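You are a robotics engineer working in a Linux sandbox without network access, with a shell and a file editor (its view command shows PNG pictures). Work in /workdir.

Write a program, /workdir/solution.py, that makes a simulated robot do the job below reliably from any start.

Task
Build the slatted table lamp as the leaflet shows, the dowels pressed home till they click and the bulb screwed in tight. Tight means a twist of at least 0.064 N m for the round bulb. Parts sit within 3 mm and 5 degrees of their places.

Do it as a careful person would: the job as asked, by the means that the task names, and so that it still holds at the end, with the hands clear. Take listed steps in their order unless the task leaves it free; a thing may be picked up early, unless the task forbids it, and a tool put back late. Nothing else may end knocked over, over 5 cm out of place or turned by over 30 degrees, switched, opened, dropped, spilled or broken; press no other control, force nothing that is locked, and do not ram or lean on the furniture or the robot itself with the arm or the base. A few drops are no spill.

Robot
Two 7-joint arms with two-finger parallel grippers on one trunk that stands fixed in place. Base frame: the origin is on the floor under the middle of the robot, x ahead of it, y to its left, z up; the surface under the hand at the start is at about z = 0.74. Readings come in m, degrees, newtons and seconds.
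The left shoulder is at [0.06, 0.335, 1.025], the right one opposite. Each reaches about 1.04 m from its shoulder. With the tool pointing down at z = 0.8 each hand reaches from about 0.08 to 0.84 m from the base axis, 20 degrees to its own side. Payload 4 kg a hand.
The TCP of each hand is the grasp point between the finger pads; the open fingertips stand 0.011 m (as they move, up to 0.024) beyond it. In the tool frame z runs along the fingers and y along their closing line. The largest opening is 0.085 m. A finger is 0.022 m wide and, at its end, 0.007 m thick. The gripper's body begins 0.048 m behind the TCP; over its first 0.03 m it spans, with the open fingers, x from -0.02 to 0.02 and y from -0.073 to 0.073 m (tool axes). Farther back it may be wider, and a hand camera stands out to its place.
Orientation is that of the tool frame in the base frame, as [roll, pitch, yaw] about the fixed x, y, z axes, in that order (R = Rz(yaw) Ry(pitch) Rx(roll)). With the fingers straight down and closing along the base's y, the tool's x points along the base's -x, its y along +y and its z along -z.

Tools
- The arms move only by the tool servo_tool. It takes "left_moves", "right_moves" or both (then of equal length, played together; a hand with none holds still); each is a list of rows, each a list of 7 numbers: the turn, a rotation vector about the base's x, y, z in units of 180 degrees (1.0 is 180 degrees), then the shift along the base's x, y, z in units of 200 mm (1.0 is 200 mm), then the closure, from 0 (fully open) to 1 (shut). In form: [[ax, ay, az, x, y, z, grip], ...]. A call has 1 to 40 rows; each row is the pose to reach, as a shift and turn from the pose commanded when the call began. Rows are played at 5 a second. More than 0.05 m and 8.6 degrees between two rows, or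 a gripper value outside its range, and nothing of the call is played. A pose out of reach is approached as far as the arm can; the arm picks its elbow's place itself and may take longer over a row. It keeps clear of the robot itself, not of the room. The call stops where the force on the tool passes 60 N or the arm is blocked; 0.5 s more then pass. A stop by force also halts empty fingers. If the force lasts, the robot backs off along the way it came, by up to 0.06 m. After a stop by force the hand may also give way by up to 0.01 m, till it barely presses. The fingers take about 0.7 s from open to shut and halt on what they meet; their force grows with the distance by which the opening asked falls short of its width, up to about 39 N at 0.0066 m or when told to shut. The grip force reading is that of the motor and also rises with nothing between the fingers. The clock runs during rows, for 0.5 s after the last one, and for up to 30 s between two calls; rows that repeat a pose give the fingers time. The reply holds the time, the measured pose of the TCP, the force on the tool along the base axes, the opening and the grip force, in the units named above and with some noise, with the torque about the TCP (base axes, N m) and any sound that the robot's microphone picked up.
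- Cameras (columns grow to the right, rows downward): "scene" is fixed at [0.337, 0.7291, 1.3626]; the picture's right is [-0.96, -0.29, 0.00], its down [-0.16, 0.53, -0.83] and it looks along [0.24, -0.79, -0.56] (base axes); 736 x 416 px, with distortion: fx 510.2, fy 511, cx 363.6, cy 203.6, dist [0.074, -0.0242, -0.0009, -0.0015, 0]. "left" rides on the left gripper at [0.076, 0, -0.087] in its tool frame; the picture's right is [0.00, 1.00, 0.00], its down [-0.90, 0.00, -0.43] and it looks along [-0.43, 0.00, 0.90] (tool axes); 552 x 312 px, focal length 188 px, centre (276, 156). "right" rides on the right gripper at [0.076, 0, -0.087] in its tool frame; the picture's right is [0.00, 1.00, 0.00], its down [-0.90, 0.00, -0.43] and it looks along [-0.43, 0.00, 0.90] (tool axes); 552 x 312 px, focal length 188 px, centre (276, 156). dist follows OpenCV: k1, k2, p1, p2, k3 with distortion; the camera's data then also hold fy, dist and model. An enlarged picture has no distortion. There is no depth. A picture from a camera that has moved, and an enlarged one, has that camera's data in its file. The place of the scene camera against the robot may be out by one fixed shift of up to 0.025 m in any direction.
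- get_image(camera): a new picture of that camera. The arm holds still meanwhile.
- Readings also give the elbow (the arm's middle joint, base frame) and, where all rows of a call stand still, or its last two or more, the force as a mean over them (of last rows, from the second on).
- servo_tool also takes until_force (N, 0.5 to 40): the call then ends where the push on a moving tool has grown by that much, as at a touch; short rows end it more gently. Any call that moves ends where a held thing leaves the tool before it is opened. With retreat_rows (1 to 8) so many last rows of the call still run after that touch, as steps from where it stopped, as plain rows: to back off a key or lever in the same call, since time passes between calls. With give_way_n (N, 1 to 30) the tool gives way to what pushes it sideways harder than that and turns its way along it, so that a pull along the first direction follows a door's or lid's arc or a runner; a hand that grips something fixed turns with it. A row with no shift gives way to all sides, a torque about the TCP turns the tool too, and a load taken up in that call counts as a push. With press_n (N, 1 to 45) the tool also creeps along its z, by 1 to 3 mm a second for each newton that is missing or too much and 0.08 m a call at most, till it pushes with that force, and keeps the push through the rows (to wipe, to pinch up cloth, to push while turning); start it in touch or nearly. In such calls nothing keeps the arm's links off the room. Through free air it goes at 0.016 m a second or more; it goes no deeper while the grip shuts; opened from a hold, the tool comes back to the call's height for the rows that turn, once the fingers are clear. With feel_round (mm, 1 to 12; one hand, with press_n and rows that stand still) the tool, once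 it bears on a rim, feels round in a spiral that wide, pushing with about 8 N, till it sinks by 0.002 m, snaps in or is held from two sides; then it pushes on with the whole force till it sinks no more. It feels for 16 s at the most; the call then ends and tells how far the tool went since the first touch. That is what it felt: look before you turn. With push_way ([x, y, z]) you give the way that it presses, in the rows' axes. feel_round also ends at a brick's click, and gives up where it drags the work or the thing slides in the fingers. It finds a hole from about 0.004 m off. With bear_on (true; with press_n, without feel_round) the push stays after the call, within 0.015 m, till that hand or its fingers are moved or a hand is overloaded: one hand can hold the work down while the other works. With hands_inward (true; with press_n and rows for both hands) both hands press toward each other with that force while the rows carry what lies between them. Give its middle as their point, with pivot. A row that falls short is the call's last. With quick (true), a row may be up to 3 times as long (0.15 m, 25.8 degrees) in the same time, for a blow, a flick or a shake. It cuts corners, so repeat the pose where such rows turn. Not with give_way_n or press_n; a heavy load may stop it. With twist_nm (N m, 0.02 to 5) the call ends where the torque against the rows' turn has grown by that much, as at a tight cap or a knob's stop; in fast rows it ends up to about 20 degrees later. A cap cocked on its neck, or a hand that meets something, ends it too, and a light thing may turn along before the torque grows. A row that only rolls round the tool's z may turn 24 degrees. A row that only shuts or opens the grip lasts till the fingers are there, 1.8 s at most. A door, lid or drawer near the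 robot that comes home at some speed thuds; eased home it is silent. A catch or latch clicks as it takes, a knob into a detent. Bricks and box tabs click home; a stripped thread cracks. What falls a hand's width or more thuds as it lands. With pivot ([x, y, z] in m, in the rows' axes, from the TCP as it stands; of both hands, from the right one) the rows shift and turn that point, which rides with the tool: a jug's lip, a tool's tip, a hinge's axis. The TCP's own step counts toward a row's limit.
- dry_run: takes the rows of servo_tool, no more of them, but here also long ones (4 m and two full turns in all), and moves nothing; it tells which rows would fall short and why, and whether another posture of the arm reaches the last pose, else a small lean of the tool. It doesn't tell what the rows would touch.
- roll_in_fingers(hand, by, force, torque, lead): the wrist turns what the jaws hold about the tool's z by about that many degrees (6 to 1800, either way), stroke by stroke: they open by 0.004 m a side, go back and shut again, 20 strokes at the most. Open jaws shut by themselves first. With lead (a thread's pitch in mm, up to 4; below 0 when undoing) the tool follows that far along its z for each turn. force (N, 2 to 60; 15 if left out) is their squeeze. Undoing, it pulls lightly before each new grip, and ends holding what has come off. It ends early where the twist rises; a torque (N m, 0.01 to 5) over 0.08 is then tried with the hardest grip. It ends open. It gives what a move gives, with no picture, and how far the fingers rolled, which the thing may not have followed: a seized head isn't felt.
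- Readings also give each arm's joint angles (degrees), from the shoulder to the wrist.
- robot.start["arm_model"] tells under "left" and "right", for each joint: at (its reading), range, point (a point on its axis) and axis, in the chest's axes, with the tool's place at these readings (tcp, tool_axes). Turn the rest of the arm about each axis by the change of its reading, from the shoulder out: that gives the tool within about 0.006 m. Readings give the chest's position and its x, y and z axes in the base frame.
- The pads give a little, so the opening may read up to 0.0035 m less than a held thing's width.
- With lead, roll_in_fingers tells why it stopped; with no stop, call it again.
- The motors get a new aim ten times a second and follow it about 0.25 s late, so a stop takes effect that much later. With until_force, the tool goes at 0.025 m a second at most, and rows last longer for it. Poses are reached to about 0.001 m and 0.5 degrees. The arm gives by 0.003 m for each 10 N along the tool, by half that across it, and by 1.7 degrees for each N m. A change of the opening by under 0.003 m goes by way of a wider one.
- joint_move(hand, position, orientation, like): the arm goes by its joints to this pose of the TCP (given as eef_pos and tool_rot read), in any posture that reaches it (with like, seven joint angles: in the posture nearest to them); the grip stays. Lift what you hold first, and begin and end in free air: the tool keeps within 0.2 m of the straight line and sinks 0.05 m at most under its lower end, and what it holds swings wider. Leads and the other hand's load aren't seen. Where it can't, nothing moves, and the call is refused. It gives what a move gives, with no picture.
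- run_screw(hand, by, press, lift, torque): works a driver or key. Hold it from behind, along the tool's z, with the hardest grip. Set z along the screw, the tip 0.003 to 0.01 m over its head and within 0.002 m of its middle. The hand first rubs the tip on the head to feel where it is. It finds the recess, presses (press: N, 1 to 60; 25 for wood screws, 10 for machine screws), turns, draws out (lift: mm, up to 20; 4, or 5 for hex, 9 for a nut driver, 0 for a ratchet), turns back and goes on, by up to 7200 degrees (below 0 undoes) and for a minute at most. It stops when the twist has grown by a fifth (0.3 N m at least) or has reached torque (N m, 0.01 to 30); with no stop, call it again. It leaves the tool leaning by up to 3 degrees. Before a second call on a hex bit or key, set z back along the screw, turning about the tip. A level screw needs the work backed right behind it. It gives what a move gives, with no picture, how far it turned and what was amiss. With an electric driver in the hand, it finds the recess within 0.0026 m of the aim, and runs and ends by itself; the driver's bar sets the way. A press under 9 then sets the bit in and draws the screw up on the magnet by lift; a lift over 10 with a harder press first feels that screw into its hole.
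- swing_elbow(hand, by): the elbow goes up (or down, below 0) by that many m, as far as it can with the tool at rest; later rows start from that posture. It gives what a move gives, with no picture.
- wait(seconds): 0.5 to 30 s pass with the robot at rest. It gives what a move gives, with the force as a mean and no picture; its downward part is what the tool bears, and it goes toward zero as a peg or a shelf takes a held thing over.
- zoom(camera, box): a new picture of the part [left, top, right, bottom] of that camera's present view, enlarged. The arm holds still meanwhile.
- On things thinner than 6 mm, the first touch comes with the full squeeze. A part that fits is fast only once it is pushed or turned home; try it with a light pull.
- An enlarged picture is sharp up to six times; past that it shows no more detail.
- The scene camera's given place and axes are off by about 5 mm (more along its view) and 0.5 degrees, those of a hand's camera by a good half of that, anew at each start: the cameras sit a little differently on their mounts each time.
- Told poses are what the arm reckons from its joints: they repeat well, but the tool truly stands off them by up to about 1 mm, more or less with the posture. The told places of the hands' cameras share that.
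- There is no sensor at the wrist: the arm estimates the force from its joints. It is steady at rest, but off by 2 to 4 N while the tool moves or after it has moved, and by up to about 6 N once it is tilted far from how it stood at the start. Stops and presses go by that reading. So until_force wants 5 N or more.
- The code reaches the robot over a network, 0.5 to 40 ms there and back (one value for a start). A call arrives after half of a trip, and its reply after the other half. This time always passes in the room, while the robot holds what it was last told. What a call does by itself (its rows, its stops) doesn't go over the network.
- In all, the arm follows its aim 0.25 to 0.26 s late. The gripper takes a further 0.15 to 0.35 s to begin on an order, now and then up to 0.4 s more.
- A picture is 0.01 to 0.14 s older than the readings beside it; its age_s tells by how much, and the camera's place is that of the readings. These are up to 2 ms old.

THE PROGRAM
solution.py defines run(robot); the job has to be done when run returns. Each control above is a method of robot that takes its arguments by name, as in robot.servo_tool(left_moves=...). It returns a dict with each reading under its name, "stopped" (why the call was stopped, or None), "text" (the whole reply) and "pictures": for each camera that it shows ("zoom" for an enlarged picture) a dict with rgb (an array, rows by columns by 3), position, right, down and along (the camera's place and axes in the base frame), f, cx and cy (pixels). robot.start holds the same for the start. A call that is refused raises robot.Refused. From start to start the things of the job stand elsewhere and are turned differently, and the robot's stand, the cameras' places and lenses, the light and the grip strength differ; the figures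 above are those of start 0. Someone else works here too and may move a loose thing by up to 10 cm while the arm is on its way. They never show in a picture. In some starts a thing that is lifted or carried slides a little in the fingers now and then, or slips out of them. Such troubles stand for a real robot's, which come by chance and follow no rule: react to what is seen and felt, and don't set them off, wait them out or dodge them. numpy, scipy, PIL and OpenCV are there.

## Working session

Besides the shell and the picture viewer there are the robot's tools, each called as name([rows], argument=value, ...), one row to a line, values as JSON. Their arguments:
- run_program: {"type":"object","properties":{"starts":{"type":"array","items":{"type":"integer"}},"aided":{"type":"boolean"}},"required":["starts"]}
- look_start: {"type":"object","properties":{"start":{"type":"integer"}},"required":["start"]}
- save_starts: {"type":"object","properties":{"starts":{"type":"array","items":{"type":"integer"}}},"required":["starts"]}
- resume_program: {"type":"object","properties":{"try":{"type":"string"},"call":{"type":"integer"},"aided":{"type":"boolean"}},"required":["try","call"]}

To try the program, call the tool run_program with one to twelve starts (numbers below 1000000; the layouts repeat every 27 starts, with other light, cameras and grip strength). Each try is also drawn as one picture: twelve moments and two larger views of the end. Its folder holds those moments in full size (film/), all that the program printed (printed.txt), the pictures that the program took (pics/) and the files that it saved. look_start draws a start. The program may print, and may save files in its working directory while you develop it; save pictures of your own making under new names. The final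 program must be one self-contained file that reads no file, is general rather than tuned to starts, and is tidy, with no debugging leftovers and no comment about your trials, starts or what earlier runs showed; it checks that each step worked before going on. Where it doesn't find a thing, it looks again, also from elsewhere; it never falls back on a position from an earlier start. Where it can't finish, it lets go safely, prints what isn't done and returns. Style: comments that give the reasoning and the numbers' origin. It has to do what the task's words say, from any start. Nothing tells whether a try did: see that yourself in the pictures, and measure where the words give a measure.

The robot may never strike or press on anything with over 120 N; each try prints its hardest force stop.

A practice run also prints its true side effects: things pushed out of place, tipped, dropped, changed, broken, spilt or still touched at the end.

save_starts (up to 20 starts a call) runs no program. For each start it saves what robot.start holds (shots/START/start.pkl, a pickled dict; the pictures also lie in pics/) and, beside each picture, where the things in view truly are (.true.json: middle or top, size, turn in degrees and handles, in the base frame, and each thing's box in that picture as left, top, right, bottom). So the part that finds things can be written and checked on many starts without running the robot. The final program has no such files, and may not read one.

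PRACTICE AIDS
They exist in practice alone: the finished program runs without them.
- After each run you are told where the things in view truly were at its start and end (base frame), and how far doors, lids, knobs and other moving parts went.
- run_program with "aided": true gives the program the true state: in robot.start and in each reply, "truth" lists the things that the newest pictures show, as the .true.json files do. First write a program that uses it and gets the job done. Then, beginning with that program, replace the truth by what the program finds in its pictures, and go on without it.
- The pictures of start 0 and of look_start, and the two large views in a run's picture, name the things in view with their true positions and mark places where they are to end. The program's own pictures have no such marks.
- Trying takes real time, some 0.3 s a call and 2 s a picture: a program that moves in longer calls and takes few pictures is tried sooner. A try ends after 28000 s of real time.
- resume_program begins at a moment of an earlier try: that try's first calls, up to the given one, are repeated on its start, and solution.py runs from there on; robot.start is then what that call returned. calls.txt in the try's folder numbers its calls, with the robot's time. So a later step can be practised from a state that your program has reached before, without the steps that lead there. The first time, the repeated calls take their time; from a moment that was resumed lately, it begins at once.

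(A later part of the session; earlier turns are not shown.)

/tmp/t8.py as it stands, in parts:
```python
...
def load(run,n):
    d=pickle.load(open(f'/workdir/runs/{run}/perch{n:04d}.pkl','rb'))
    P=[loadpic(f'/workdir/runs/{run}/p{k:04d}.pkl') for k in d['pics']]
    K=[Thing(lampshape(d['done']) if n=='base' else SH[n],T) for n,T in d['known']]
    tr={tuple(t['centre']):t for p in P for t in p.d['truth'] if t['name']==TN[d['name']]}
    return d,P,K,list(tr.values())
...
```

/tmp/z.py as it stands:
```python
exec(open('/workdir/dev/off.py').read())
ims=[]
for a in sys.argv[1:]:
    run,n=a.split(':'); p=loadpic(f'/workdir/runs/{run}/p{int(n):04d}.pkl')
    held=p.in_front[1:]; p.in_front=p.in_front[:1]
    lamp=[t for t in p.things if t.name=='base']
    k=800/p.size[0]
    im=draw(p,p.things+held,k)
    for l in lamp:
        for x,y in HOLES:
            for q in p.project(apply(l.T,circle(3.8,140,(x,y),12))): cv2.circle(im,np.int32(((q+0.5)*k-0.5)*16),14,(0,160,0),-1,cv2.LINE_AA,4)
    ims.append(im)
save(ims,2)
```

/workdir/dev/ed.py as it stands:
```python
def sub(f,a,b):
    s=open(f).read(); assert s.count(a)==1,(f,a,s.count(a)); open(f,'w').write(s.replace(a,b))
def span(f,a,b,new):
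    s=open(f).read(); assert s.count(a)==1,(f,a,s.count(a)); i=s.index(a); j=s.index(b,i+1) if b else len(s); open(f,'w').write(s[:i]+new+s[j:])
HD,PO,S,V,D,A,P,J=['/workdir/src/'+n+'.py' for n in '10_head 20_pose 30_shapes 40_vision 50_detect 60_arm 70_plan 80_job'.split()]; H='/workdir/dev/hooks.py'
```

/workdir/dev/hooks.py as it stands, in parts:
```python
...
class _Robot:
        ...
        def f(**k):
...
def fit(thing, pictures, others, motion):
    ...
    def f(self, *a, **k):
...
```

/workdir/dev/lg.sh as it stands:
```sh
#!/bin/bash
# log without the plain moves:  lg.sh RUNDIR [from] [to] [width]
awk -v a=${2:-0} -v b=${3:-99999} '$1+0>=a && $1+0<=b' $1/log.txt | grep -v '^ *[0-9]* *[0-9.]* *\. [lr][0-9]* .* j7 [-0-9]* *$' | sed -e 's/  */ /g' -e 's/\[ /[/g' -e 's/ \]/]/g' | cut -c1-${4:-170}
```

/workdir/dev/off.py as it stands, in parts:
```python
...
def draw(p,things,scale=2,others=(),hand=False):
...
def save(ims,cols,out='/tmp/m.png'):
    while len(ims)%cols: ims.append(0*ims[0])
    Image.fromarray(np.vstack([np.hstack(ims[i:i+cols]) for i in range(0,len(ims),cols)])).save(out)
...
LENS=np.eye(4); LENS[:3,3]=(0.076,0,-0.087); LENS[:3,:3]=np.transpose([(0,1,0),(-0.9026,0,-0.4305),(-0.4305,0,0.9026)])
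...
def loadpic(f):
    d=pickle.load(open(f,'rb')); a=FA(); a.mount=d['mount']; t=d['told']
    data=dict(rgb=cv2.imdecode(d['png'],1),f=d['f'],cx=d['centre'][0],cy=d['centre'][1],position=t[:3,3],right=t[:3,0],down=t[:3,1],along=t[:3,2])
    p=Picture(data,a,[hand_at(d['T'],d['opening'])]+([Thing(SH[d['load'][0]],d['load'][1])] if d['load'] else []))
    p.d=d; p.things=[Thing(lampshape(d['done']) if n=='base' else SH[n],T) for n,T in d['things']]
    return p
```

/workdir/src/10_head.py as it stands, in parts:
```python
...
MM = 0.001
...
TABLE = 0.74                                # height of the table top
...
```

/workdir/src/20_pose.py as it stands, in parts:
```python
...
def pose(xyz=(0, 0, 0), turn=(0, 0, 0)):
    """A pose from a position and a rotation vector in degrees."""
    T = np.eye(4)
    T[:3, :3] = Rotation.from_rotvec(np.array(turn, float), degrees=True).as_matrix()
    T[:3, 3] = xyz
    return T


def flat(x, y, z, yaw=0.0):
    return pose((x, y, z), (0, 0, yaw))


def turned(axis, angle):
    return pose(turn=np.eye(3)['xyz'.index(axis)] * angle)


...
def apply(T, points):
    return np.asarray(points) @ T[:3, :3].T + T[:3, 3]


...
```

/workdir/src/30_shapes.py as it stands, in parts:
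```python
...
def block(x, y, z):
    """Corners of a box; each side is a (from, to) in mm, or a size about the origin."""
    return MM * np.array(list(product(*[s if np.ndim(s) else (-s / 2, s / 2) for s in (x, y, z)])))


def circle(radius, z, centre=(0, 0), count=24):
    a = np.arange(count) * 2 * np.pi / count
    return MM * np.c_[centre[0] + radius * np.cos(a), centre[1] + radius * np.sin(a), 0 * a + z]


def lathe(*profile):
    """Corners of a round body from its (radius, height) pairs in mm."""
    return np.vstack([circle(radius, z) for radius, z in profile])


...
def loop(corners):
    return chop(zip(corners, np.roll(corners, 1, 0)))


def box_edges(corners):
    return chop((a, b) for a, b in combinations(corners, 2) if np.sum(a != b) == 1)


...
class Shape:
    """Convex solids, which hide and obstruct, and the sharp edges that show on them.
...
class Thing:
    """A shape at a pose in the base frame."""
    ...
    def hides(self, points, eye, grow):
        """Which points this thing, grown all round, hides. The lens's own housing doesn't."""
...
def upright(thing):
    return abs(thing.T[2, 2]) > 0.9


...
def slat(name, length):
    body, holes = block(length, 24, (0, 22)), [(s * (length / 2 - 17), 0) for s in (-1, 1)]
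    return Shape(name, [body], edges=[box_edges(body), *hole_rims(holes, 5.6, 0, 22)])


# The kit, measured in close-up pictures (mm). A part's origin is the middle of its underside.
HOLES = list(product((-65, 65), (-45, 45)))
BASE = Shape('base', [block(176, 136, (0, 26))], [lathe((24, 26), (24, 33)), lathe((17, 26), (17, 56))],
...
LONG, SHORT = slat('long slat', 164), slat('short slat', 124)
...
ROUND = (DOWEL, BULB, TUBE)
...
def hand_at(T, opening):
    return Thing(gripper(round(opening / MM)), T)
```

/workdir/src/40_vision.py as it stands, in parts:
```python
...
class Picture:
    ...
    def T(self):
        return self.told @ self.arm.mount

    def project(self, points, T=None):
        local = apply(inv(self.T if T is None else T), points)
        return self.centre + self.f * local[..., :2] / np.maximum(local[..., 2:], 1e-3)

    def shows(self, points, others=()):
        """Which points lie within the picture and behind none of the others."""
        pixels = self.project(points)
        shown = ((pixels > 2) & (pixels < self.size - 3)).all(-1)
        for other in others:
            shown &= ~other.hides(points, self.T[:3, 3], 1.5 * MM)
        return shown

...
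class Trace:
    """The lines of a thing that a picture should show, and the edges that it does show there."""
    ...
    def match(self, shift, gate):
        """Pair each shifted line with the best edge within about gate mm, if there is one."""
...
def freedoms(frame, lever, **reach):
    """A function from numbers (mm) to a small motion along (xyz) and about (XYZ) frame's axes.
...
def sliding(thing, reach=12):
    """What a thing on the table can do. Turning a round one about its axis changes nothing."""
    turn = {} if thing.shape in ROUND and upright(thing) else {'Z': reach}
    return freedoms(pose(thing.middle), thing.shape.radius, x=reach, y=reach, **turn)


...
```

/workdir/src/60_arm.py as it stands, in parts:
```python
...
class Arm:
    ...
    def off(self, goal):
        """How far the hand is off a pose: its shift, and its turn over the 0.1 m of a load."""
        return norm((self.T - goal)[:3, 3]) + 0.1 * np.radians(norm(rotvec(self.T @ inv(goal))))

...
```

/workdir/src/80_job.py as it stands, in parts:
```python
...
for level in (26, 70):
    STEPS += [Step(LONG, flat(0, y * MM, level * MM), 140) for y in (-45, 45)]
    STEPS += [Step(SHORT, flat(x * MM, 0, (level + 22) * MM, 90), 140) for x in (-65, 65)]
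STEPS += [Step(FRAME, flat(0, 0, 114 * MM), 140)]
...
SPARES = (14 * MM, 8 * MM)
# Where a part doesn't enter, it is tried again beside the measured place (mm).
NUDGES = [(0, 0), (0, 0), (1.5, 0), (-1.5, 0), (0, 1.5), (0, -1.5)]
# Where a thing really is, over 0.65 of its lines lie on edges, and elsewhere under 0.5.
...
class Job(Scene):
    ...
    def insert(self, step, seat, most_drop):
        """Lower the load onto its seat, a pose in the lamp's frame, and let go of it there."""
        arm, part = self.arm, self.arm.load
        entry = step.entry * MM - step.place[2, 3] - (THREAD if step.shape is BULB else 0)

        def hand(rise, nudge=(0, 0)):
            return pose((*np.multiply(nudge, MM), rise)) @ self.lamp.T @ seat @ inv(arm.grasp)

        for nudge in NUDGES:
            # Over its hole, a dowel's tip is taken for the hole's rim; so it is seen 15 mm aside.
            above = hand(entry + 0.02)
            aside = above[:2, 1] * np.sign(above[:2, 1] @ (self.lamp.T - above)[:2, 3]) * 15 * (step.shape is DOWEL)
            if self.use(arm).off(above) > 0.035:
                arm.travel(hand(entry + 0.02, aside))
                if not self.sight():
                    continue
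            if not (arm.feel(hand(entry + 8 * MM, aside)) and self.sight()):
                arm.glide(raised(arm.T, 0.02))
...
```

```bash
cd /workdir && grep -n "===== STEP" runs/014_start86/log.txt; a=$(grep "===== STEP 9" runs/014_start86/log.txt | awk '{print $1}'); bash dev/lg.sh runs/014_start86 $a $((a+75)) 175; ls runs/014_start86/*.pkl | wc -l
```

```text
107:  73  185.4  ===== STEP 0 dowel
158: 101  237.4  ===== STEP 1 dowel
267: 152  337.1  ===== STEP 2 dowel
316: 178  383.1  ===== STEP 3 dowel
362: 203  426.2  ===== STEP 4 bulb
420: 237  552.7  ===== STEP 5 tube shade
464: 261  594.6  ===== STEP 6 long slat
724: 387  853.5  ===== STEP 7 long slat
798: 426  936.2  ===== STEP 8 short slat
859: 455  987.6  ===== STEP 9 short slat
 455 987.6 FIT inspect base share 0.88 n 353 moved [0.9 -0.7 0.] [0. 0. -0.] err [-0.9 -1.1 -0.] yaw -0.5 tilt 0.0/0
 455 987.6 FIT inspect short slat share 1.00 n 66 moved [-0.3 0.1 -0.] [0.3 0.3 -0.] err [-0.7 -0.3 -0.] yaw -0.5 tilt 0.4/0
 455 987.6 FIT inspect short slat share 1.00 n 67 moved [-0.2 0.1 -16.3] [0.2 0.2 -0.] err [-0.7 -0.4 -0.3] yaw -0.5 tilt 0.3/0
 455 987.6 FIT inspect short slat share 0.56 n 72 moved [0.6 1. -21.5] [-0.6 0.5 0.1] err [0.1 0.5 24.5] yaw -0.4 tilt 0.8/0
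 455 987.6 FIT inspect short slat share 0.38 n 82 moved [-0.3 0.5 -17.3] [-0.3 -0.3 -0.4] err [-0.8 0. 58.7] yaw -0.9 tilt 0.4/0
 455 987.6 < inspect -0.0000 cpu 0.2
 455 987.6 ===== STEP 9 short slat
 455 987.6 > bring short slat
 455 987.6 > seek_strays
 455 987.6 > pick right short slat at [380. -280. 751.] grip [0. 0. 28.2] lean 0/0 yaw 30/135 spare 14
 459 995.0 FIT measure short slat share 1.00 n 93 moved [-0.5 0.1 0.] [0. 0. -0.3] err [-1.5 0.1 0.] yaw -0.3 tilt 0.0/0
 459 995.0 FIT measure short slat share 0.73 n 89 moved [0.2 0.6 0.] [0. 0. -1.3] err [-0.8 0.6 1.] yaw -1.3 tilt 90.0/0
 459 995.0 FIT <genexpr> long slat share 0.95 n 76 moved [0.8 0.4 0.] [0. 0. -0.] err [-211.2 -238.3 -26.] yaw -16.3 tilt 0.0/0
 459 995.0 FIT <genexpr> long slat share 0.95 n 75 moved [-0.1 -0.1 0.] [0. 0. 0.] err [-177.3 -219. -26.] yaw -16.3 tilt 0.0/0
 460 1000.5 . r24u6 [379.6 -279.9 818.1] [180. 0. 30.] F [1.2 1.3 -0.4] w37.5 j1 2 j2 26 j7 11 
 461 1000.5 FIT measure short slat share 1.00 n 99 moved [-0.2 -0.5 0.] [0. 0. -0.] err [-1.7 -0.4 0.] yaw -0.3 tilt 0.0/0
 461 1000.5 FIT measure short slat share 0.70 n 79 moved [-0.4 0.4 0.] [-0. 0. -0.2] err [-2. 0.5 1.] yaw -0.5 tilt 90.0/0
 461 1000.5 FIT <genexpr> long slat share 0.95 n 84 moved [-0. -0. 0.] [0. 0. -0.] err [-212.1 -239.3 -26.] yaw -16.3 tilt 0.0/0
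 461 1000.5 FIT <genexpr> long slat share 0.95 n 73 moved [0. 0. 0.] [0. 0. 0.] err [-177.3 -219.4 -26.] yaw -16.3 tilt 0.0/0
 462 1003.5 . r12u6 [379.1 -280.8 767.8] [180. 0. 30.] F [1.5 1.2 0.9] w37.5 j1 4 j2 33 j7 9 
 464 1006.5 > insert short slat [65. 0. 48.]y90 0.0600
 467 1014.2 FIT measure_load short slat share 1.00 n 84 moved [-0.3 0.6 0.] [0. 0. -0.2] err [-0.3 -0.8 -0.3] yaw 0.1 tilt 0.3/0
 467 1014.2 FIT measure_load short slat share 0.99 n 84 moved [-0.3 0.7 0.2] [0.1 0.2 -0.2] err [-0.3 -0.8 -0.2] yaw 0.1 tilt 0.4/0
 467 1014.2 FIT measure_load short slat share 0.99 n 84 moved [-0.3 0.7 0.2] [0.1 0.2 -0.2] err [-0.3 -0.8 -0.2] yaw 0.1 tilt 0.4/0
 467 1014.2 FIT measure_load short slat share 0.99 n 84 moved [-0.3 0.7 0.2] [0.1 0.2 -0.2] err [-0.3 -0.8 -0.2] yaw 0.1 tilt 0.4/0
 467 1014.2 FIT measure_lamp base share 0.99 n 244 moved [-1.5 0.2 0.] [0. 0. 0.1] err [-2.4 -0.9 -0.] yaw -0.4 tilt 0.0/0
 468 1015.8 . r5u6 [583.9 24.7 916.7] [-180. 0. 136.] F [-0.7 0.6 0.4] w24.0 j1 22 j2 55 j7 88 
 469 1015.8 FIT measure_load short slat share 1.00 n 84 moved [0.3 0.1 0.1] [-0. 0. -0.1] err [-0.1 -0.7 -0.4] yaw -0.5 tilt 0.4/1
 469 1015.8 FIT measure_load short slat share 1.00 n 84 moved [0.2 0.2 -0.4] [-0.5 -0.5 -0.1] err [-0.2 -0.6 -0.8] yaw -0.5 tilt 1.1/1
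 469 1015.8 FIT measure_load short slat share 1.00 n 84 moved [0.2 0.2 -0.3] [-0.4 -0.4 -0.1] err [-0.2 -0.6 -0.7] yaw -0.5 tilt 0.9/1
 469 1015.8 FIT measure_load short slat share 1.00 n 84 moved [0.2 0.2 -0.2] [-0.4 -0.4 -0.1] err [-0.2 -0.6 -0.7] yaw -0.5 tilt 0.9/1
 469 1015.8 FIT measure_lamp base share 0.97 n 239 moved [0.4 -0.4 0.] [0. 0. -0.2] err [-2. -1.3 -0.] yaw -0.6 tilt 0.0/0
 471 1019.6 . r9u12 [585.8 25.5 905.] [180. 0. 136.] F [-1.1 -1.1 8.1] w24.0 j1 22 j2 55 j7 87 
 471 1019.6 off [1.2 1.2 5.9] [-0.1 -0.6 0.1]
 472 1020.8 off [-1.1 -1.3 -5.4] [0.1 0.8 -0.]
 474 1023.2 . r3u6 [584.5 24.4 916.4] [-180. 0. 136.] F [0.3 1. -0.5] w24.0 j1 22 j2 55 j7 88 
 475 1023.2 FIT measure_load short slat share 0.83 n 84 moved [-0.3 0.1 -0.] [-0.1 -0.1 -0.] err [0.2 -0.8 -0.7] yaw -0.5 tilt 0.4/3
 475 1023.2 FIT measure_load short slat share 1.00 n 84 moved [0. -0.3 -1.1] [-3. -3.1 -0.] err [0.5 -1.3 -1.8] yaw -0.6 tilt 4.6/3
 475 1023.2 FIT measure_load short slat share 1.00 n 84 moved [-0.4 0.1 0.3] [-2. -2.1 -0.1] err [0.1 -0.8 -0.4] yaw -0.6 tilt 3.2/3
 475 1023.2 FIT measure_load short slat share 0.99 n 84 moved [-0.4 0.1 0.7] [-1.6 -1.7 -0.1] err [0.2 -0.8 -0.] yaw -0.6 tilt 2.6/3
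 475 1023.2 FIT measure_lamp base share 0.98 n 241 moved [-0.1 -0. 0.] [0. 0. 0.] err [-2.1 -1.3 -0.] yaw -0.5 tilt 0.0/0
 477 1027.0 . r9u12 [585.6 25. 905.7] [180. -3. 136.] F [1.5 1.9 8.4] w24.0 j1 20 j2 56 j7 90 
 477 1027.0 off [0.2 1.3 5.5] [-0.4 -0.8 -0.1]
 478 1028.2 off [-0.1 -1.2 -5.1] [0.1 0.8 -0.1]
 480 1030.6 . r3u6 [585.7 23.5 917.3] [-180. -5. 136.] F [0. 0.2 -0.9] w24.0 j1 19 j2 56 j7 91 
 481 1030.6 FIT measure_load short slat share 0.86 n 83 moved [-0.5 0.4 0.1] [-0. -0. -0.] err [-0.8 -0.7 -1.8] yaw -0.6 tilt 0.3/0
 481 1030.6 FIT measure_load short slat share 1.00 n 83 moved [-0.5 0.5 1.8] [-0.8 -0.8 -0.] err [-0.9 -0.6 -0.1] yaw -0.6 tilt 0.8/0
 481 1030.6 FIT measure_load short slat share 1.00 n 83 moved [-0.5 0.5 2.2] [-0.4 -0.4 -0.] err [-0.9 -0.6 0.4] yaw -0.6 tilt 0.2/0
 481 1030.6 FIT measure_load short slat share 1.00 n 83 moved [-0.5 0.5 2.2] [-0.4 -0.4 -0.] err [-0.9 -0.6 0.3] yaw -0.6 tilt 0.2/0
 481 1030.6 FIT measure_lamp base share 0.97 n 217 moved [-0.3 0.6 0.] [0. 0. 0.1] err [-2.4 -0.6 -0.] yaw -0.4 tilt 0.0/0
 483 1034.4 . r9u12 [588.5 24.6 904.5] [180. -5. 136.] F [0.3 1. 10.] w24.0 j1 19 j2 57 j7 91 
 483 1034.4 off [1.2 0.9 6.2] [0. -0.7 0.2]
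 484 1035.5 off [-1.2 -1.1 -5.8] [-0. 0.7 0.]
 486 1038.0 . r3u6 [585.7 23.8 915.6] [180. -6. 136.] F [-0.1 1.2 -0.4] w24.0 j1 19 j2 56 j7 91 
 487 1038.0 FIT measure_load short slat share 0.89 n 83 moved [-0.4 -0. 0.] [-0. -0. 0.] err [-0.4 -0.1 -0.7] yaw -0.6 tilt 0.1/2
 487 1038.0 FIT measure_load short slat share 1.00 n 83 moved [-0.3 -0.1 1.3] [-0.7 -0.8 0.] err [-0.4 -0.1 0.5] yaw -0.6 tilt 0.9/2
 487 1038.0 FIT measure_load short slat share 1.00 n 83 moved [-0.4 -0. 1.] [-1. -1. 0.] err [-0.4 -0.1 0.3] yaw -0.6 tilt 1.3/2
 487 1038.0 FIT measure_load short slat share 1.00 n 83 moved [-0.4 -0.1 1.3] [-0.6 -0.6 0.] err [-0.4 -0.1 0.6] yaw -0.6 tilt 0.7/2
 487 1038.0 FIT measure_lamp base share 0.96 n 174 moved [0.2 -0.2 0.] [0. 0. 0.] err [-2.2 -0.8 -0.] yaw -0.4 tilt 0.0/0
 490 1043.0 . r10u12 [586.2 24.2 906.2] [179. -7. 136.] F [0.2 0.1 1.1] w24.0 j1 18 j2 57 j7 91 STOP row 9 
 492 1045.4 . r3u6 [586.7 23.5 914.] [180. -7. 136.] F [0.1 0.2 0.1] w24.0 j1 18 j2 57 j7 92 
 493 1045.4 FIT measure_load short slat share 1.00 n 84 moved [-0.2 0.1 -0.] [0. 0. -0.] err [-0.8 -0.1 -0.] yaw -0.5 tilt 0.3/0
 493 1045.4 FIT measure_load short slat share 1.00 n 84 moved [-0.4 0.4 -0.5] [-0.7 -0.7 -0.] err [-1.1 0.2 -0.5] yaw -0.5 tilt 0.7/0
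 493 1045.4 FIT measure_load short slat share 1.00 n 84 moved [-0.4 0.4 -0.5] [-0.7 -0.7 -0.] err [-1.1 0.2 -0.5] yaw -0.5 tilt 0.7/0
 493 1045.4 FIT measure_load short slat share 1.00 n 84 moved [-0.4 0.4 -0.5] [-0.7 -0.7 -0.] err [-1.1 0.2 -0.4] yaw -0.5 tilt 0.7/0
 493 1045.4 FIT measure_lamp base share 0.93 n 168 moved [-0.3 0.1 0.] [0. 0. 0.1] err [-2.5 -0.7 -0.] yaw -0.3 tilt 0.0/0
 495 1049.2 . r10u12 [587.3 26.7 903.1] [180. -7. 136.] F [-0.4 0.5 7.1] w24.0 j1 18 j2 58 j7 92 
 495 1049.2 off [0.9 1.7 6.1] [0.5 -0. 0.2]
 496 1050.4 off [-0.9 -1.9 -5.8] [-0.4 0.1 0.]
 498 1052.8 . r3u6 [586.5 23.5 914.7] [180. -7. 136.] F [0.2 1.5 0.2] w24.0 j1 18 j2 57 j7 92 
 499 1052.8 FIT measure_load short slat share 0.93 n 84 moved [0.6 -0.3 0.] [0.1 0.1 -0.] err [-0.3 -0.5 -0.3] yaw -0.1 tilt 0.3/3
 499 1052.8 FIT measure_load short slat share 0.95 n 84 moved [-0.1 0.4 0.9] [1.9 2. -0.] err [-1.1 0.2 0.6] yaw -0.1 tilt 2.9/3
 499 1052.8 FIT measure_load short slat share 0.95 n 84 moved [-0.2 0.5 1.] [1.8 1.9 -0.] err [-1.2 0.3 0.7] yaw -0.1 tilt 2.8/3
 499 1052.8 FIT measure_load short slat share 0.95 n 84 moved [-0.3 0.5 1.] [1.8 1.9 -0.] err [-1.2 0.3 0.7] yaw -0.1 tilt 2.7/3
 499 1052.8 FIT measure_lamp base share 0.94 n 170 moved [0.1 0. 0.] [0. 0. 0.] err [-2.4 -0.7 -0.] yaw -0.3 tilt 0.0/0
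 503 1059.1 . r10u12 [586.6 23.1 905.2] [179. -6. 136.] F [-0.7 -1.1 0.8] w24.0 j1 18 j2 56 j7 91 STOP row 10
 504 1060.4 !! Trouble the short slat does not enter
 504 1060.4 > recover
 504 1060.4 > put_down [379.3 -280.4 740.]y30
 508 1067.5 FIT measure_load short slat share 1.00 n 83 moved [-0.1 0.3 0.] [-0. -0. -0.] err [-2.1 -0.5 -0.8] yaw -0.1 tilt 0.1/1
 508 1067.5 FIT measure_load short slat share 1.00 n 83 moved [-0. 0.4 0.1] [-0. 0. -0.] err [-2.1 -0.5 -0.7] yaw -0.1 tilt 0.2/1
 508 1067.5 FIT measure_load short slat share 1.00 n 83 moved [-0.1 0.3 0.2] [0. -0.1 -0.] err [-2.1 -0.5 -0.7] yaw -0.1 tilt 0.0/1
 508 1067.5 FIT measure_load short slat share 1.00 n 83 moved [0. 0.2 0.2] [-0.8 -0.7 0.] err [-2. -0.6 -0.6] yaw -0.1 tilt 1.1/1
 509 1073.9 . r29u6 [376.3 -282.2 795.8] [-180. -6. 30.] F [0.6 0.6 -0.5] w24.0 j1 -1 j2 27 j7 16 
 510 1077.4 . r15u6 [377.4 -281.2 765.9] [-180. -6. 30.] F [-0.8 1. 3.1] w24.0 j1 1 j2 32 j7 16 
 510 1077.4 > release
 514 1083.9 > bring short slat
 514 1083.9 > seek_strays
 514 1083.9 > pick right short slat at [379.3 -280.4 751.] grip [0. 0. 28.2] lean 0/0 yaw 30/136 spare 14
 518 1087.1 FIT measure short slat share 1.00 n 93 moved [0.2 0.5 0.] [0. 0. -0.] err [-1.6 0.1 0.] yaw -0.3 tilt 0.0/0
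 518 1087.1 FIT measure short slat share 0.56 n 89 moved [1.4 0.1 0.] [0. 0. -0.1] err [-0.3 -0.2 1.] yaw -0.4 tilt 90.0/0
 518 1087.1 FIT <genexpr> long slat share 0.95 n 76 moved [0.8 0.5 0.] [0. 0. -0.] err [-211.1 -238.3 -26.] yaw -16.3 tilt 0.0/0
 518 1087.1 FIT <genexpr> long slat share 0.95 n 75 moved [-0.2 -0.1 0.] [0. 0. 0.] err [-177.4 -219.1 -26.] yaw -16.3 tilt 0.0/0
 519 1092.5 . r24u6 [379.3 -279.2 818.9] [-180. 0. 30.] F [-0.3 1.3 1.] w37.5 j1 -0 j2 26 j7 9 
 521 1093.6 FIT measure short slat share 1.00 n 99 moved [0.2 -0.2 0.] [0. 0. -0.] err [-1.3 -0.1 0.] yaw -0.3 tilt 0.0/0
 521 1093.6 FIT measure short slat share 0.63 n 82 moved [0.8 -0.7 0.] [-0. -0. 0.1] err [-0.8 -0.6 1.] yaw -0.2 tilt 90.0/0
 521 1093.6 FIT <genexpr> long slat share 0.95 n 84 moved [0. 0. 0.] [0. 0. -0.] err [-211.7 -239. -26.] yaw -16.4 tilt 0.0/0
 521 1093.6 FIT <genexpr> long slat share 0.95 n 73 moved [0. 0. 0.] [0. 0. 0.] err [-176.9 -219.2 -26.] yaw -16.3 tilt 0.0/0
 522 1096.7 . r12u6 [379.3 -279.7 768.1] [-180. 0. 30.] F [2.1 1. -0.2] w37.5 j1 3 j2 34 j7 7 
 524 1099.9 > insert short slat [65. -0. 48.]y90 0.0600
 527 1107.5 FIT measure_load short slat share 0.98 n 84 moved [-0. 0.3 -0.] [0. -0. -0.2] err [-0.3 -0.4 0.2] yaw -0.4 tilt 0.1/1
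 527 1107.5 FIT measure_load short slat share 1.00 n 84 moved [-0.1 0.3 -0.5] [-0.5 -0.5 -0.2] err [-0.4 -0.4 -0.3] yaw -0.4 tilt 0.7/1
 527 1107.5 FIT measure_load short slat share 1.00 n 84 moved [-0.1 0.3 -0.6] [-0.5 -0.5 -0.2] err [-0.4 -0.4 -0.3] yaw -0.4 tilt 0.7/1
 527 1107.5 FIT measure_load short slat share 1.00 n 84 moved [-0.1 0.3 -0.4] [-0.4 -0.4 -0.2] err [-0.4 -0.4 -0.2] yaw -0.4 tilt 0.6/1
 527 1107.5 FIT measure_lamp base share 0.98 n 244 moved [0.4 -0.5 0.] [0. 0. -0.3] err [-2. -1.1 -0.] yaw -0.6 tilt 0.0/0
 528 1109.2 . r5u6 [585.1 25.8 916.] [-180. -0. 136.] F [0.2 0.7 -1.3] w24.0 j1 21 j2 56 j7 87 
 529 1109.2 FIT measure_load short slat share 0.99 n 84 moved [-0.1 -0. -0.1] [0. 0. -0.1] err [-0.2 -1. -0.2] yaw -0.5 tilt 0.4/0
 529 1109.2 FIT measure_load short slat share 1.00 n 84 moved [-0.1 -0. -0.3] [-0.1 -0.1 -0.1] err [-0.1 -1. -0.5] yaw -0.4 tilt 0.4/0
 529 1109.2 FIT measure_load short slat share 1.00 n 84 moved [-0.1 -0. -0.4] [-0.1 -0.1 -0.1] err [-0.1 -1. -0.6] yaw -0.4 tilt 0.4/0
 529 1109.2 FIT measure_load short slat share 1.00 n 84 moved [-0.1 -0. -0.3] [-0.1 -0.1 -0.1] err [-0.1 -1. -0.5] yaw -0.4 tilt 0.4/0
 529 1109.2 FIT measure_lamp base share 0.94 n 239 moved [0.4 0.4 0.] [0. 0. -0.] err [-1.5 -0.8 -0.] yaw -0.6 tilt 0.0/0
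386
```

```bash
cd /workdir && python3 /tmp/z.py 014_start86:455 014_start86:467 014_start86:469 014_start86:527
```

```text
(no output)
```

View /tmp/m.png

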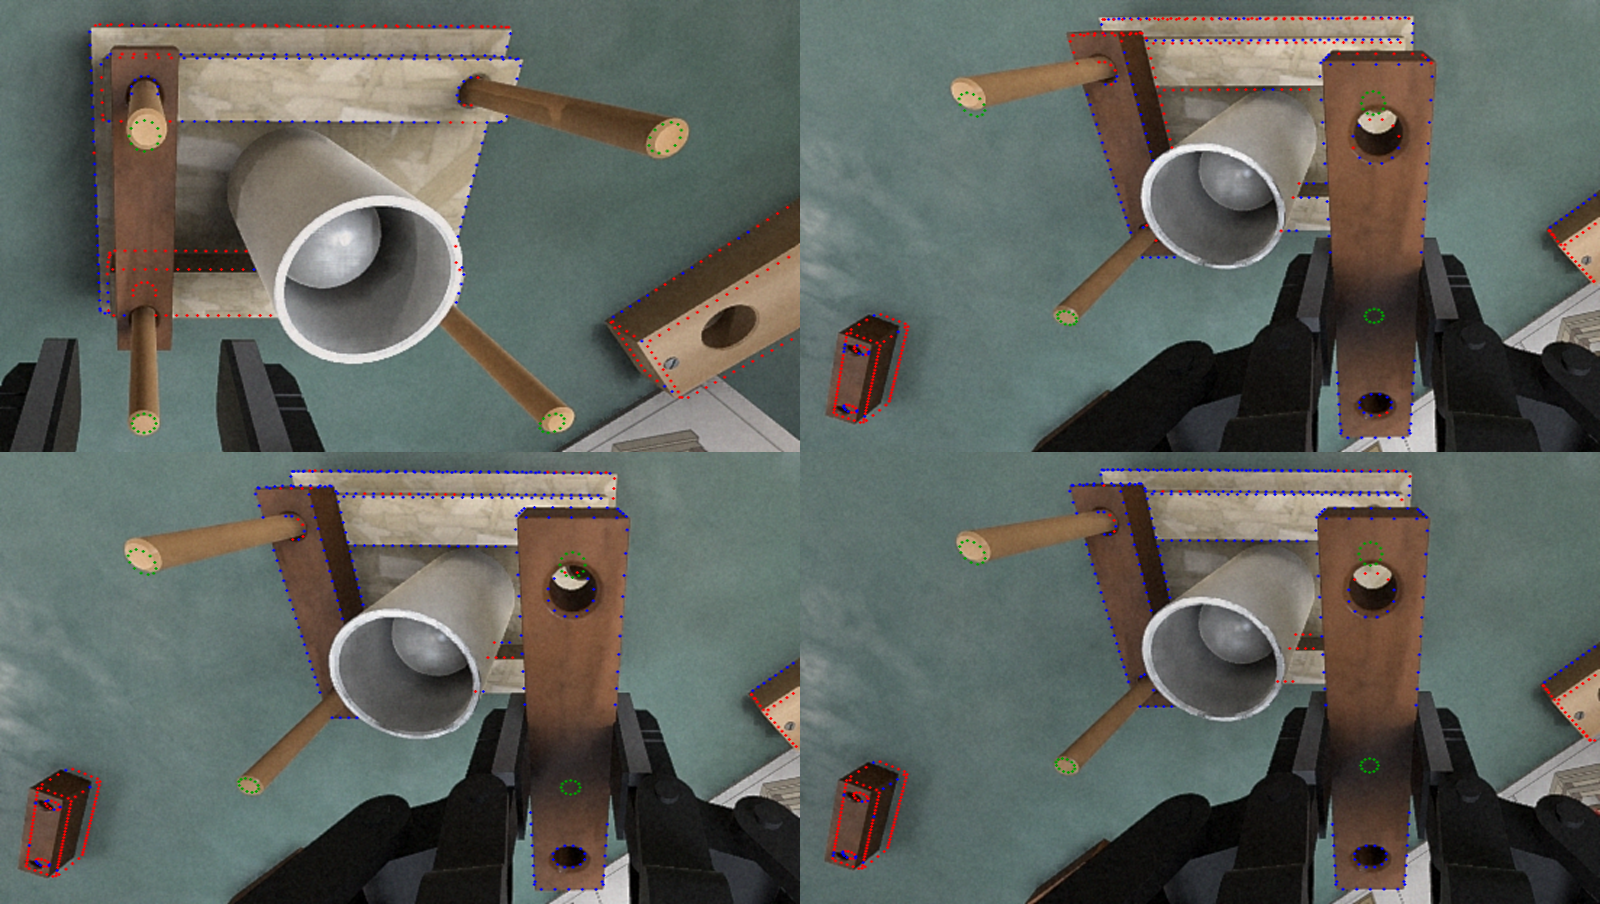

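```bash
cd /workdir && cat > /tmp/tip.py <<'E'
exec(open('/workdir/dev/off.py').read())
# visibility map
h=hand_at(np.eye(4),0.024); eye=LENS[:3,3]
sl=Thing(LONG,pose((-0.042,0,0.024))@turned('x',180))
for z in (0.044,0.07):
  print('z',z)
  for x in range(100,-90,-15):
    print(f'{x:4d}',''.join('#' if any(t.hides(circle(6,0)+np.array([[x*MM,y*MM,z]]),eye,1.5*MM).any() for t in (h,sl)) else '.' for y in range(0,120,5)))
TIP = Shape('tip', rounds=[lathe((5, 118), (5, 128.5), (3.8, 130))], edges=[loop(circle(3.8, 130, count=12))])
ims=[]
for a in sys.argv[1:]:
    run,n=a.split(':'); p=loadpic(f'/workdir/runs/{run}/p{int(n):04d}.pkl')
    l=[t for t in p.things if t.name=='base'][0]; T=p.d['truth']; tips=[]
    b=[t for t in T if t['name']=='lamp base'][0]; L=flat(*b['centre'][:2],TABLE,b['yaw'])
    for x,y in HOLES:
        t=Thing(TIP,l.T@flat(x*MM,y*MM,10*MM)); f=fit(t,[p],[],sliding(t,7))
        d=min([d for d in T if d['name']=='beech dowel'],key=lambda d:norm(d['centre']-t.middle))
        hole=min([apply(L,(a*MM,b*MM,0.018)) for a,b in HOLES],key=lambda q:norm(q-t.middle))
        true=hole+(d['centre']-hole)*122/57
        print(a,x,y,f'{f.share:.2f}',f.count,'moved',((f.T-t.T)[:2,3]*1000).round(1),'err',((f.T[:2,3]-true[:2])*1000).round(1),'was',((t.T[:2,3]-true[:2])*1000).round(1),d['tilt'])
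        t.T=f.T; tips.append(t)
    ims.append(draw(p,tips,800/p.size[0]))
save(ims,2)
E
python3 /tmp/tip.py 014_start86:455 014_start86:469 014_start81:$(grep -m1 "STEP 8" runs/014_start81/log.txt | awk '{print $1}') 014_start83:$(grep -m1 "STEP 12" runs/014_start83/log.txt | awk '{print $1}')
```

```text
z 0.044
 100 ........................
  85 ........................
  70 ........................
  55 ........................
  40 ####....................
  25 ######..................
  10 ######..................
  -5 #########...............
 -20 ###########.............
 -35 #############...........
 -50 ####################....
 -65 ########################
 -80 ########################
z 0.07
 100 ........................
  85 ........................
  70 ........................
  55 ........................
  40 ........................
  25 ######..................
  10 #######.................
  -5 #######.................
 -20 ##########..............
 -35 ###########.............
 -50 ##############..........
 -65 #####################...
 -80 ########################
014_start86:455 -65 -45 0.81 42 moved [ 0.7 -0.8] err [-1.3  1. ] was [-2.   1.7] 1
014_start86:455 -65 45 0.95 40 moved [-0.5  1.4] err [ 0.7 -1.7] was [ 1.2 -3.1] 1
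014_start86:455 65 -45 0.74 42 moved [1.7 2.1] err [-3.2 -2.2] was [-4.9 -4.3] 1
014_start86:455 65 45 0.79 42 moved [1.7 1. ] err [ 0.  -3.8] was [-1.7 -4.8] 0
014_start86:469 -65 -45 0.74 42 moved [ 0.4 -1.6] err [-2.1 -0.3] was [-2.5  1.3] 1
014_start86:469 -65 45 0.71 42 moved [-1.4  1. ] err [-0.8 -2.5] was [ 0.7 -3.5] 1
014_start86:469 65 -45 0.00 0 moved [0. 0.] err [-5.4 -4.7] was [-5.4 -4.7] 1
014_start86:469 65 45 0.00 0 moved [0. 0.] err [-2.3 -5.2] was [-2.3 -5.2] 0
014_start81:379 -65 -45 0.46 13 moved [3.3 3.3] err [3.2 4.9] was [-0.1  1.6] 1
014_start81:379 -65 45 0.52 42 moved [1.6 0.7] err [2.2 0.1] was [ 0.6 -0.6] 0
014_start81:379 65 -45 0.68 40 moved [1.  1.4] err [-3.4  0.9] was [-4.4 -0.4] 1
014_start81:379 65 45 0.92 36 moved [0.5 0.8] err [-3.3  0.4] was [-3.7 -0.4] 0
014_start83:626 -65 -45 0.78 40 moved [-0.4 -0.3] err [-1.4  0.4] was [-1.   0.8] 0
014_start83:626 -65 45 0.89 36 moved [-0.9 -0.9] err [1.7 0.5] was [2.5 1.4] 1
014_start83:626 65 -45 0.46 13 moved [-3.7 -2.7] err [-4.8 -5. ] was [-1.1 -2.3] 0
014_start83:626 65 45 0.81 42 moved [-0.9  0.8] err [-0.5 -0.8] was [ 0.3 -1.7] 0
```

View /tmp/m.png

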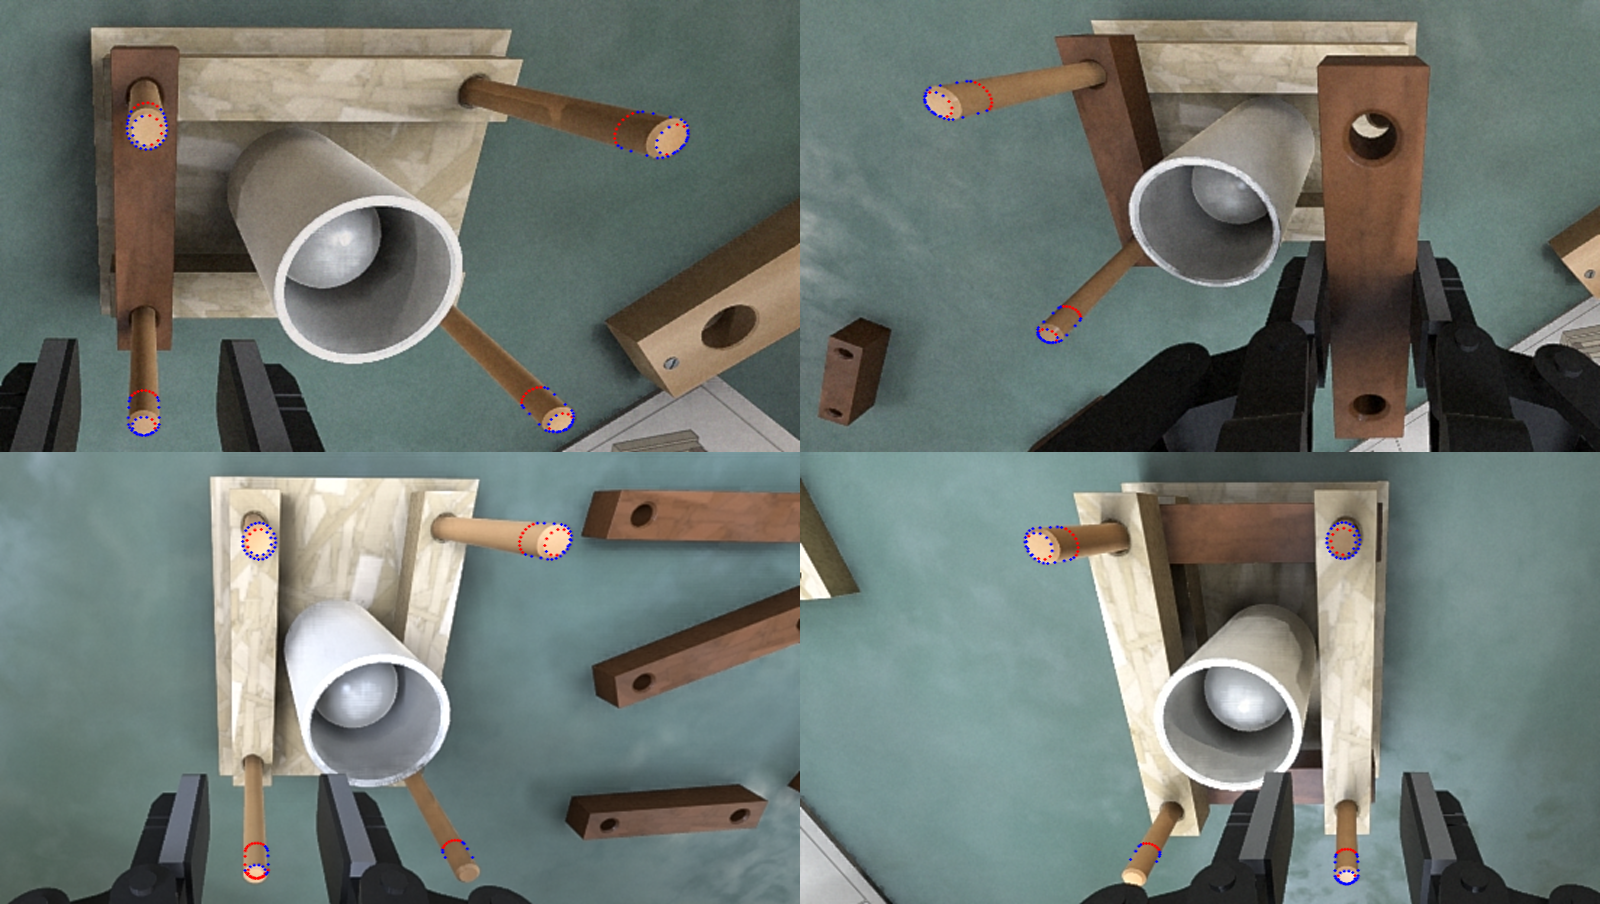

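```bash
cd /workdir && cat > /tmp/hs.py <<'E'
exec(open('/workdir/dev/off.py').read())
import collections
R=collections.defaultdict(list); ex=None
for r in sorted(glob.glob('/workdir/runs/01[1-4]_start*')):
    seen=set()
    for f in sorted(glob.glob(r+'/p[0-9]*.pkl'))[::3]:
        d=pickle.load(open(f,'rb')); T=d['truth']
        if not T or d['done']<4 or d['done'] in seen: continue
        b=[t for t in T if t['name']=='lamp base']
        if not b: continue
        L=flat(*b[0]['centre'][:2],0,b[0]['yaw']); ds=[t for t in T if t['name']=='beech dowel' and abs(t['centre'][2]-0.815)<0.002]
        if len(ds)<4: continue
        seen.add(d['done']); ex=ds[0],b[0]
        R[d['done']]+=[np.abs(apply(inv(L),t['centre'])[:2]*1000) for t in ds]
print(ex)
for k in sorted(R): print(k,len(R[k]),np.mean(R[k],0).round(2),np.std(R[k],0).round(2))
E
python3 /tmp/hs.py
```

```text
({'name': 'beech dowel', 'centre': [0.56, 0.081, 0.815], 'size': [0.01, 0.01, 0.13], 'yaw': 145.0, 'tilt': 1, 'foot_top_z': [0.75, 0.88]}, {'name': 'lamp base', 'centre': [0.56, 0.0, 0.768], 'size': [0.176, 0.136, 0.056], 'yaw': -125.0, 'tilt': 0, 'foot_top_z': [0.74, 0.796]})
4 120 [65.76 45.74] [0.66 0.72]
5 108 [65.88 45.88] [0.49 0.62]
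6 108 [65.9  45.88] [0.49 0.62]
7 108 [65.88 45.64] [0.55 0.69]
8 92 [65.9  45.45] [0.65 0.66]
9 80 [65.77 45.83] [0.68 0.84]
10 68 [65.58 46.01] [0.5  0.78]
11 68 [65.8  45.75] [0.68 0.77]
12 64 [65.89 45.58] [0.62 0.59]
13 60 [65.65 45.82] [0.75 0.76]
14 48 [65.62 45.95] [0.67 0.73]
```

```bash
cd /workdir && cat > /tmp/hs.py <<'E'
exec(open('/workdir/dev/off.py').read())
import collections
R=collections.defaultdict(list); ex={}
for r in sorted(glob.glob('/workdir/runs/01[1-4]_start*')):
    seen=set()
    for f in sorted(glob.glob(r+'/p[0-9]*.pkl'))[::-3]:
        d=pickle.load(open(f,'rb')); T=d['truth']
        if not T or d['done']<11 or d['done'] in seen: continue
        b=[t for t in T if t['name']=='lamp base']
        if not b: continue
        L=flat(*b[0]['centre'][:2],0,b[0]['yaw']); seen.add(d['done'])
        for t in T:
            q=apply(inv(L),t['centre'])*1000
            if abs(q[0])<75 and abs(q[1])<60 and q[2]<870: R[t['name'],round(q[2]/5)*5].append(np.abs(q)); ex[t['name']]=t['size']
print(ex)
for k in sorted(R):
  if len(R[k])>10: print(k,len(R[k]),np.mean(R[k],0).round(2),np.std(R[k],0).round(2))
E
python3 /tmp/hs.py; grep -h -i "end\b\|place" shots/*/pics/*true.json 2>/dev/null | head -3 | cut -c1-600; ls start0/pics
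```

```text
{'lamp base': [0.176, 0.136, 0.056], 'tube shade': [0.056, 0.056, 0.104], 'long slat': [0.164, 0.024, 0.022], 'short slat': [0.124, 0.024, 0.022], 'beech dowel': [0.01, 0.01, 0.13], 'round bulb': [0.04, 0.04, 0.072], 'lamp frame': [0.164, 0.124, 0.018]}
('beech dowel', 815) 245 [ 65.8   45.77 815.  ] [0.7 0.7 0. ]
('lamp base', 770) 62 [  0.   0. 768.] [0. 0. 0.]
('lamp frame', 865) 11 [  0.76   0.72 863.  ] [0.58 0.62 0.  ]
('long slat', 775) 124 [  0.38  45.96 777.  ] [0.35 0.36 0.  ]
('long slat', 820) 112 [  0.6   45.74 821.03] [0.46 0.58 0.16]
('round bulb', 810) 62 [  0.   0. 811.] [0. 0. 0.]
('short slat', 800) 126 [ 65.5    0.61 799.02] [3.34 1.23 0.12]
('short slat', 845) 48 [ 65.16   0.8  843.  ] [0.85 0.59 0.  ]
('tube shade', 820) 62 [  0.29   0.33 818.  ] [0.41 0.46 0.  ]
000_left.json
000_left.png
000_right.json
000_right.png
000_scene.json
000_scene.png
```

```bash
cd /workdir && cat > /tmp/hr.py <<'E'
exec(open('/workdir/dev/off.py').read())
import collections
R=collections.defaultdict(list)
for r in sorted(glob.glob('/workdir/runs/014_start*'))[:8]:
    cnt=collections.Counter()
    for f in sorted(glob.glob(r+'/p[0-9]*.pkl')):
        d=pickle.load(open(f,'rb'))
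        if d['who'] not in('measure','calibrate'): continue
        p=loadpic(f); eye=p.T[:3,3]
        c=[t for t in p.things if t.name in('long slat','short slat','frame','base') and upright(t) and p.shows(t.corners).mean()>0.7 and norm((t.middle-eye)[:2])<0.12]
        if not c: continue
        t=min(c,key=lambda t:norm(p.project(t.middle)-p.centre*0-p.size/2))
        if cnt[t.name]>3 or (t.name=='base' and d['done']>0): continue
        cnt[t.name]+=1
        # refit the outline without holes, free in z
        body=Shape('b',t.shape.blocks,t.shape.rounds,[box_edges(block(*{'long slat':(164,24,(0,22)),'short slat':(124,24,(0,22)),'frame':(164,124,(0,18)),'base':(176,136,(0,26))}[t.name]))])
        b=Thing(body,t.T); g=fit(b,[p],[],freedoms(pose(t.middle),body.radius,x=3,y=3,z=1.5,Z=3))
        if g.share<0.85: continue
        top={'long slat':22,'short slat':22,'frame':18,'base':26}[t.name]; top=top if t.T[2,2]>0 else 0
        holes={'long slat':[(-65,0),(65,0)],'short slat':[(-45,0),(45,0)]}.get(t.name,HOLES)
        for h in holes:
            best=[]
            for rad in (5.2,5.6,6.0,6.5,7,7.5):
                ring=Thing(Shape('r',[block(1,1,(top-0.5,top+0.5))+np.array([*h,0])*MM],edges=[loop(circle(rad,top,h,16))]),g.T)
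                k=fit(ring,[p],[],freedoms(g.T,0.05,x=1.5,y=1.5))
                if k.count>10:
                    ring.T=k.T; tr=Trace(ring,p,[]); tr.match(np.eye(4),0.5)
                    best.append((k.share-np.abs(tr.edges[tr.found]/tr.mm[tr.found]).mean() if tr.found.any() else 0,rad,(inv(g.T)@k.T)[:2,3]*1000*np.sign(h)))
            if best:
                s,rad,o=max(best,key=lambda b:b[0])
                if s>0.6: R[t.name].append([rad,*o])
for k in R: print(k,len(R[k]),np.median(R[k],0).round(2),np.std(R[k],0).round(2),collections.Counter(r[0] for r in R[k]))
E
python3 /tmp/hr.py 2>&1 | tail
```

```text
long slat 48 [5.6 0.7 0. ] [0.26 0.88 0.  ] Counter({5.6: 34, 5.2: 12, 6.5: 2})
base 46 [5.2  0.82 0.86] [0.13 0.22 0.19] Counter({5.2: 40, 5.6: 6})
frame 56 [5.6  0.34 0.3 ] [0.29 0.49 0.61] Counter({5.6: 49, 6.5: 3, 5.2: 2, 7: 1, 6.0: 1})
short slat 40 [5.6  0.67 0.  ] [0.72 0.54 0.  ] Counter({5.6: 22, 7: 15, 7.5: 2, 6.5: 1})
```

```bash
cd /workdir && cat > /tmp/e.py <<'E'
exec(open('/workdir/dev/ed.py').read())
sub(S,"(length / 2 - 17)","(length / 2 - 16)")
sub(S,"product((-65, 65), (-45, 45))","product((-66, 66), (-46, 46))")
sub(J,"for y in (-45, 45)]","for y in (-46, 46)]")
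sub(J,"for x in (-65, 65)]","for x in (-66, 66)]")
sub(J,"""# Where a part doesn't enter, it is tried again beside the measured place (mm).
NUDGES = [(0, 0), (0, 0), (1.5, 0), (-1.5, 0), (0, 1.5), (0, -1.5)]""","""# Where a part doesn't enter, it is tried again beside the measured place. The unit is what the
# chamfers take up: 1.5 mm for a dowel in its hole, and 3 mm for a slat over two dowels.
NUDGES = [(0, 0), (0, 0), (1, 0), (-1, 0), (0, 1), (0, -1)]""")
sub(J,"""        for nudge in NUDGES:
""","""        for nudge in np.multiply(NUDGES, 1.5 if step.shape in ROUND else 3):
""")
E
python3 /tmp/e.py; grep -n "does not enter\|INJECT\|STEP" runs/014_start87/log.txt | head -20; grep -n "does not enter\|INJECT\|STEP" runs/014_start89/log.txt | head -20
```

```text
119:  86  217.7  ===== STEP 0 dowel
167: 113  268.4  ===== STEP 1 dowel
181: 123  285.0    INJECTED DROP dowel
308: 170  426.7    !! Trouble the dowel does not enter
417: 218  580.2    !! Trouble the dowel does not enter
520: 264  731.0    !! Trouble the dowel does not enter
625: 310  881.2    !! Trouble the dowel does not enter
725: 353 1017.9    !! Trouble the dowel does not enter
822: 395 1153.5    !! Trouble the dowel does not enter
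915: 436 1287.6    !! Trouble the dowel does not enter
1012: 479 1424.5    !! Trouble the dowel does not enter
1108: 521 1560.4    !! Trouble the dowel does not enter
1203: 562 1695.5    !! Trouble the dowel does not enter
1298: 604 1832.0    !! Trouble the dowel does not enter
1393: 645 1967.5    !! Trouble the dowel does not enter
1489: 688 2104.8    !! Trouble the dowel does not enter
1584: 731 2242.3    !! Trouble the dowel does not enter
1679: 773 2378.4    !! Trouble the dowel does not enter
1778: 817 2516.8    !! Trouble the dowel does not enter
1874: 860 2654.0    !! Trouble the dowel does not enter
102:  74  190.9  ===== STEP 0 dowel
154: 103  243.4  ===== STEP 1 dowel
201: 129  287.4  ===== STEP 2 dowel
214: 138  303.0    INJECTED DROP dowel
358: 195  457.7    !! Trouble the dowel does not enter
507: 246  621.1    !! Trouble the dowel does not enter
659: 300  786.2    !! Trouble the dowel does not enter
808: 351  949.2    !! Trouble the dowel does not enter
971: 412 1119.3    !! Trouble the dowel does not enter
1134: 473 1292.2    !! Trouble the dowel does not enter
1297: 534 1465.4    !! Trouble the dowel does not enter
1450: 589 1632.1    !! Trouble the dowel does not enter
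1613: 650 1806.0    !! Trouble the dowel does not enter
1764: 703 1972.8    !! Trouble the dowel does not enter
1917: 754 2137.4    !! Trouble the dowel does not enter
2067: 806 2302.1    !! Trouble the dowel does not enter
2222: 867 2473.8    !! Trouble the dowel does not enter
2378: 921 2641.0    !! Trouble the dowel does not enter
2530: 975 2808.0    !! Trouble the dowel does not enter
2691:1038 2980.2    !! Trouble the dowel does not enter
```

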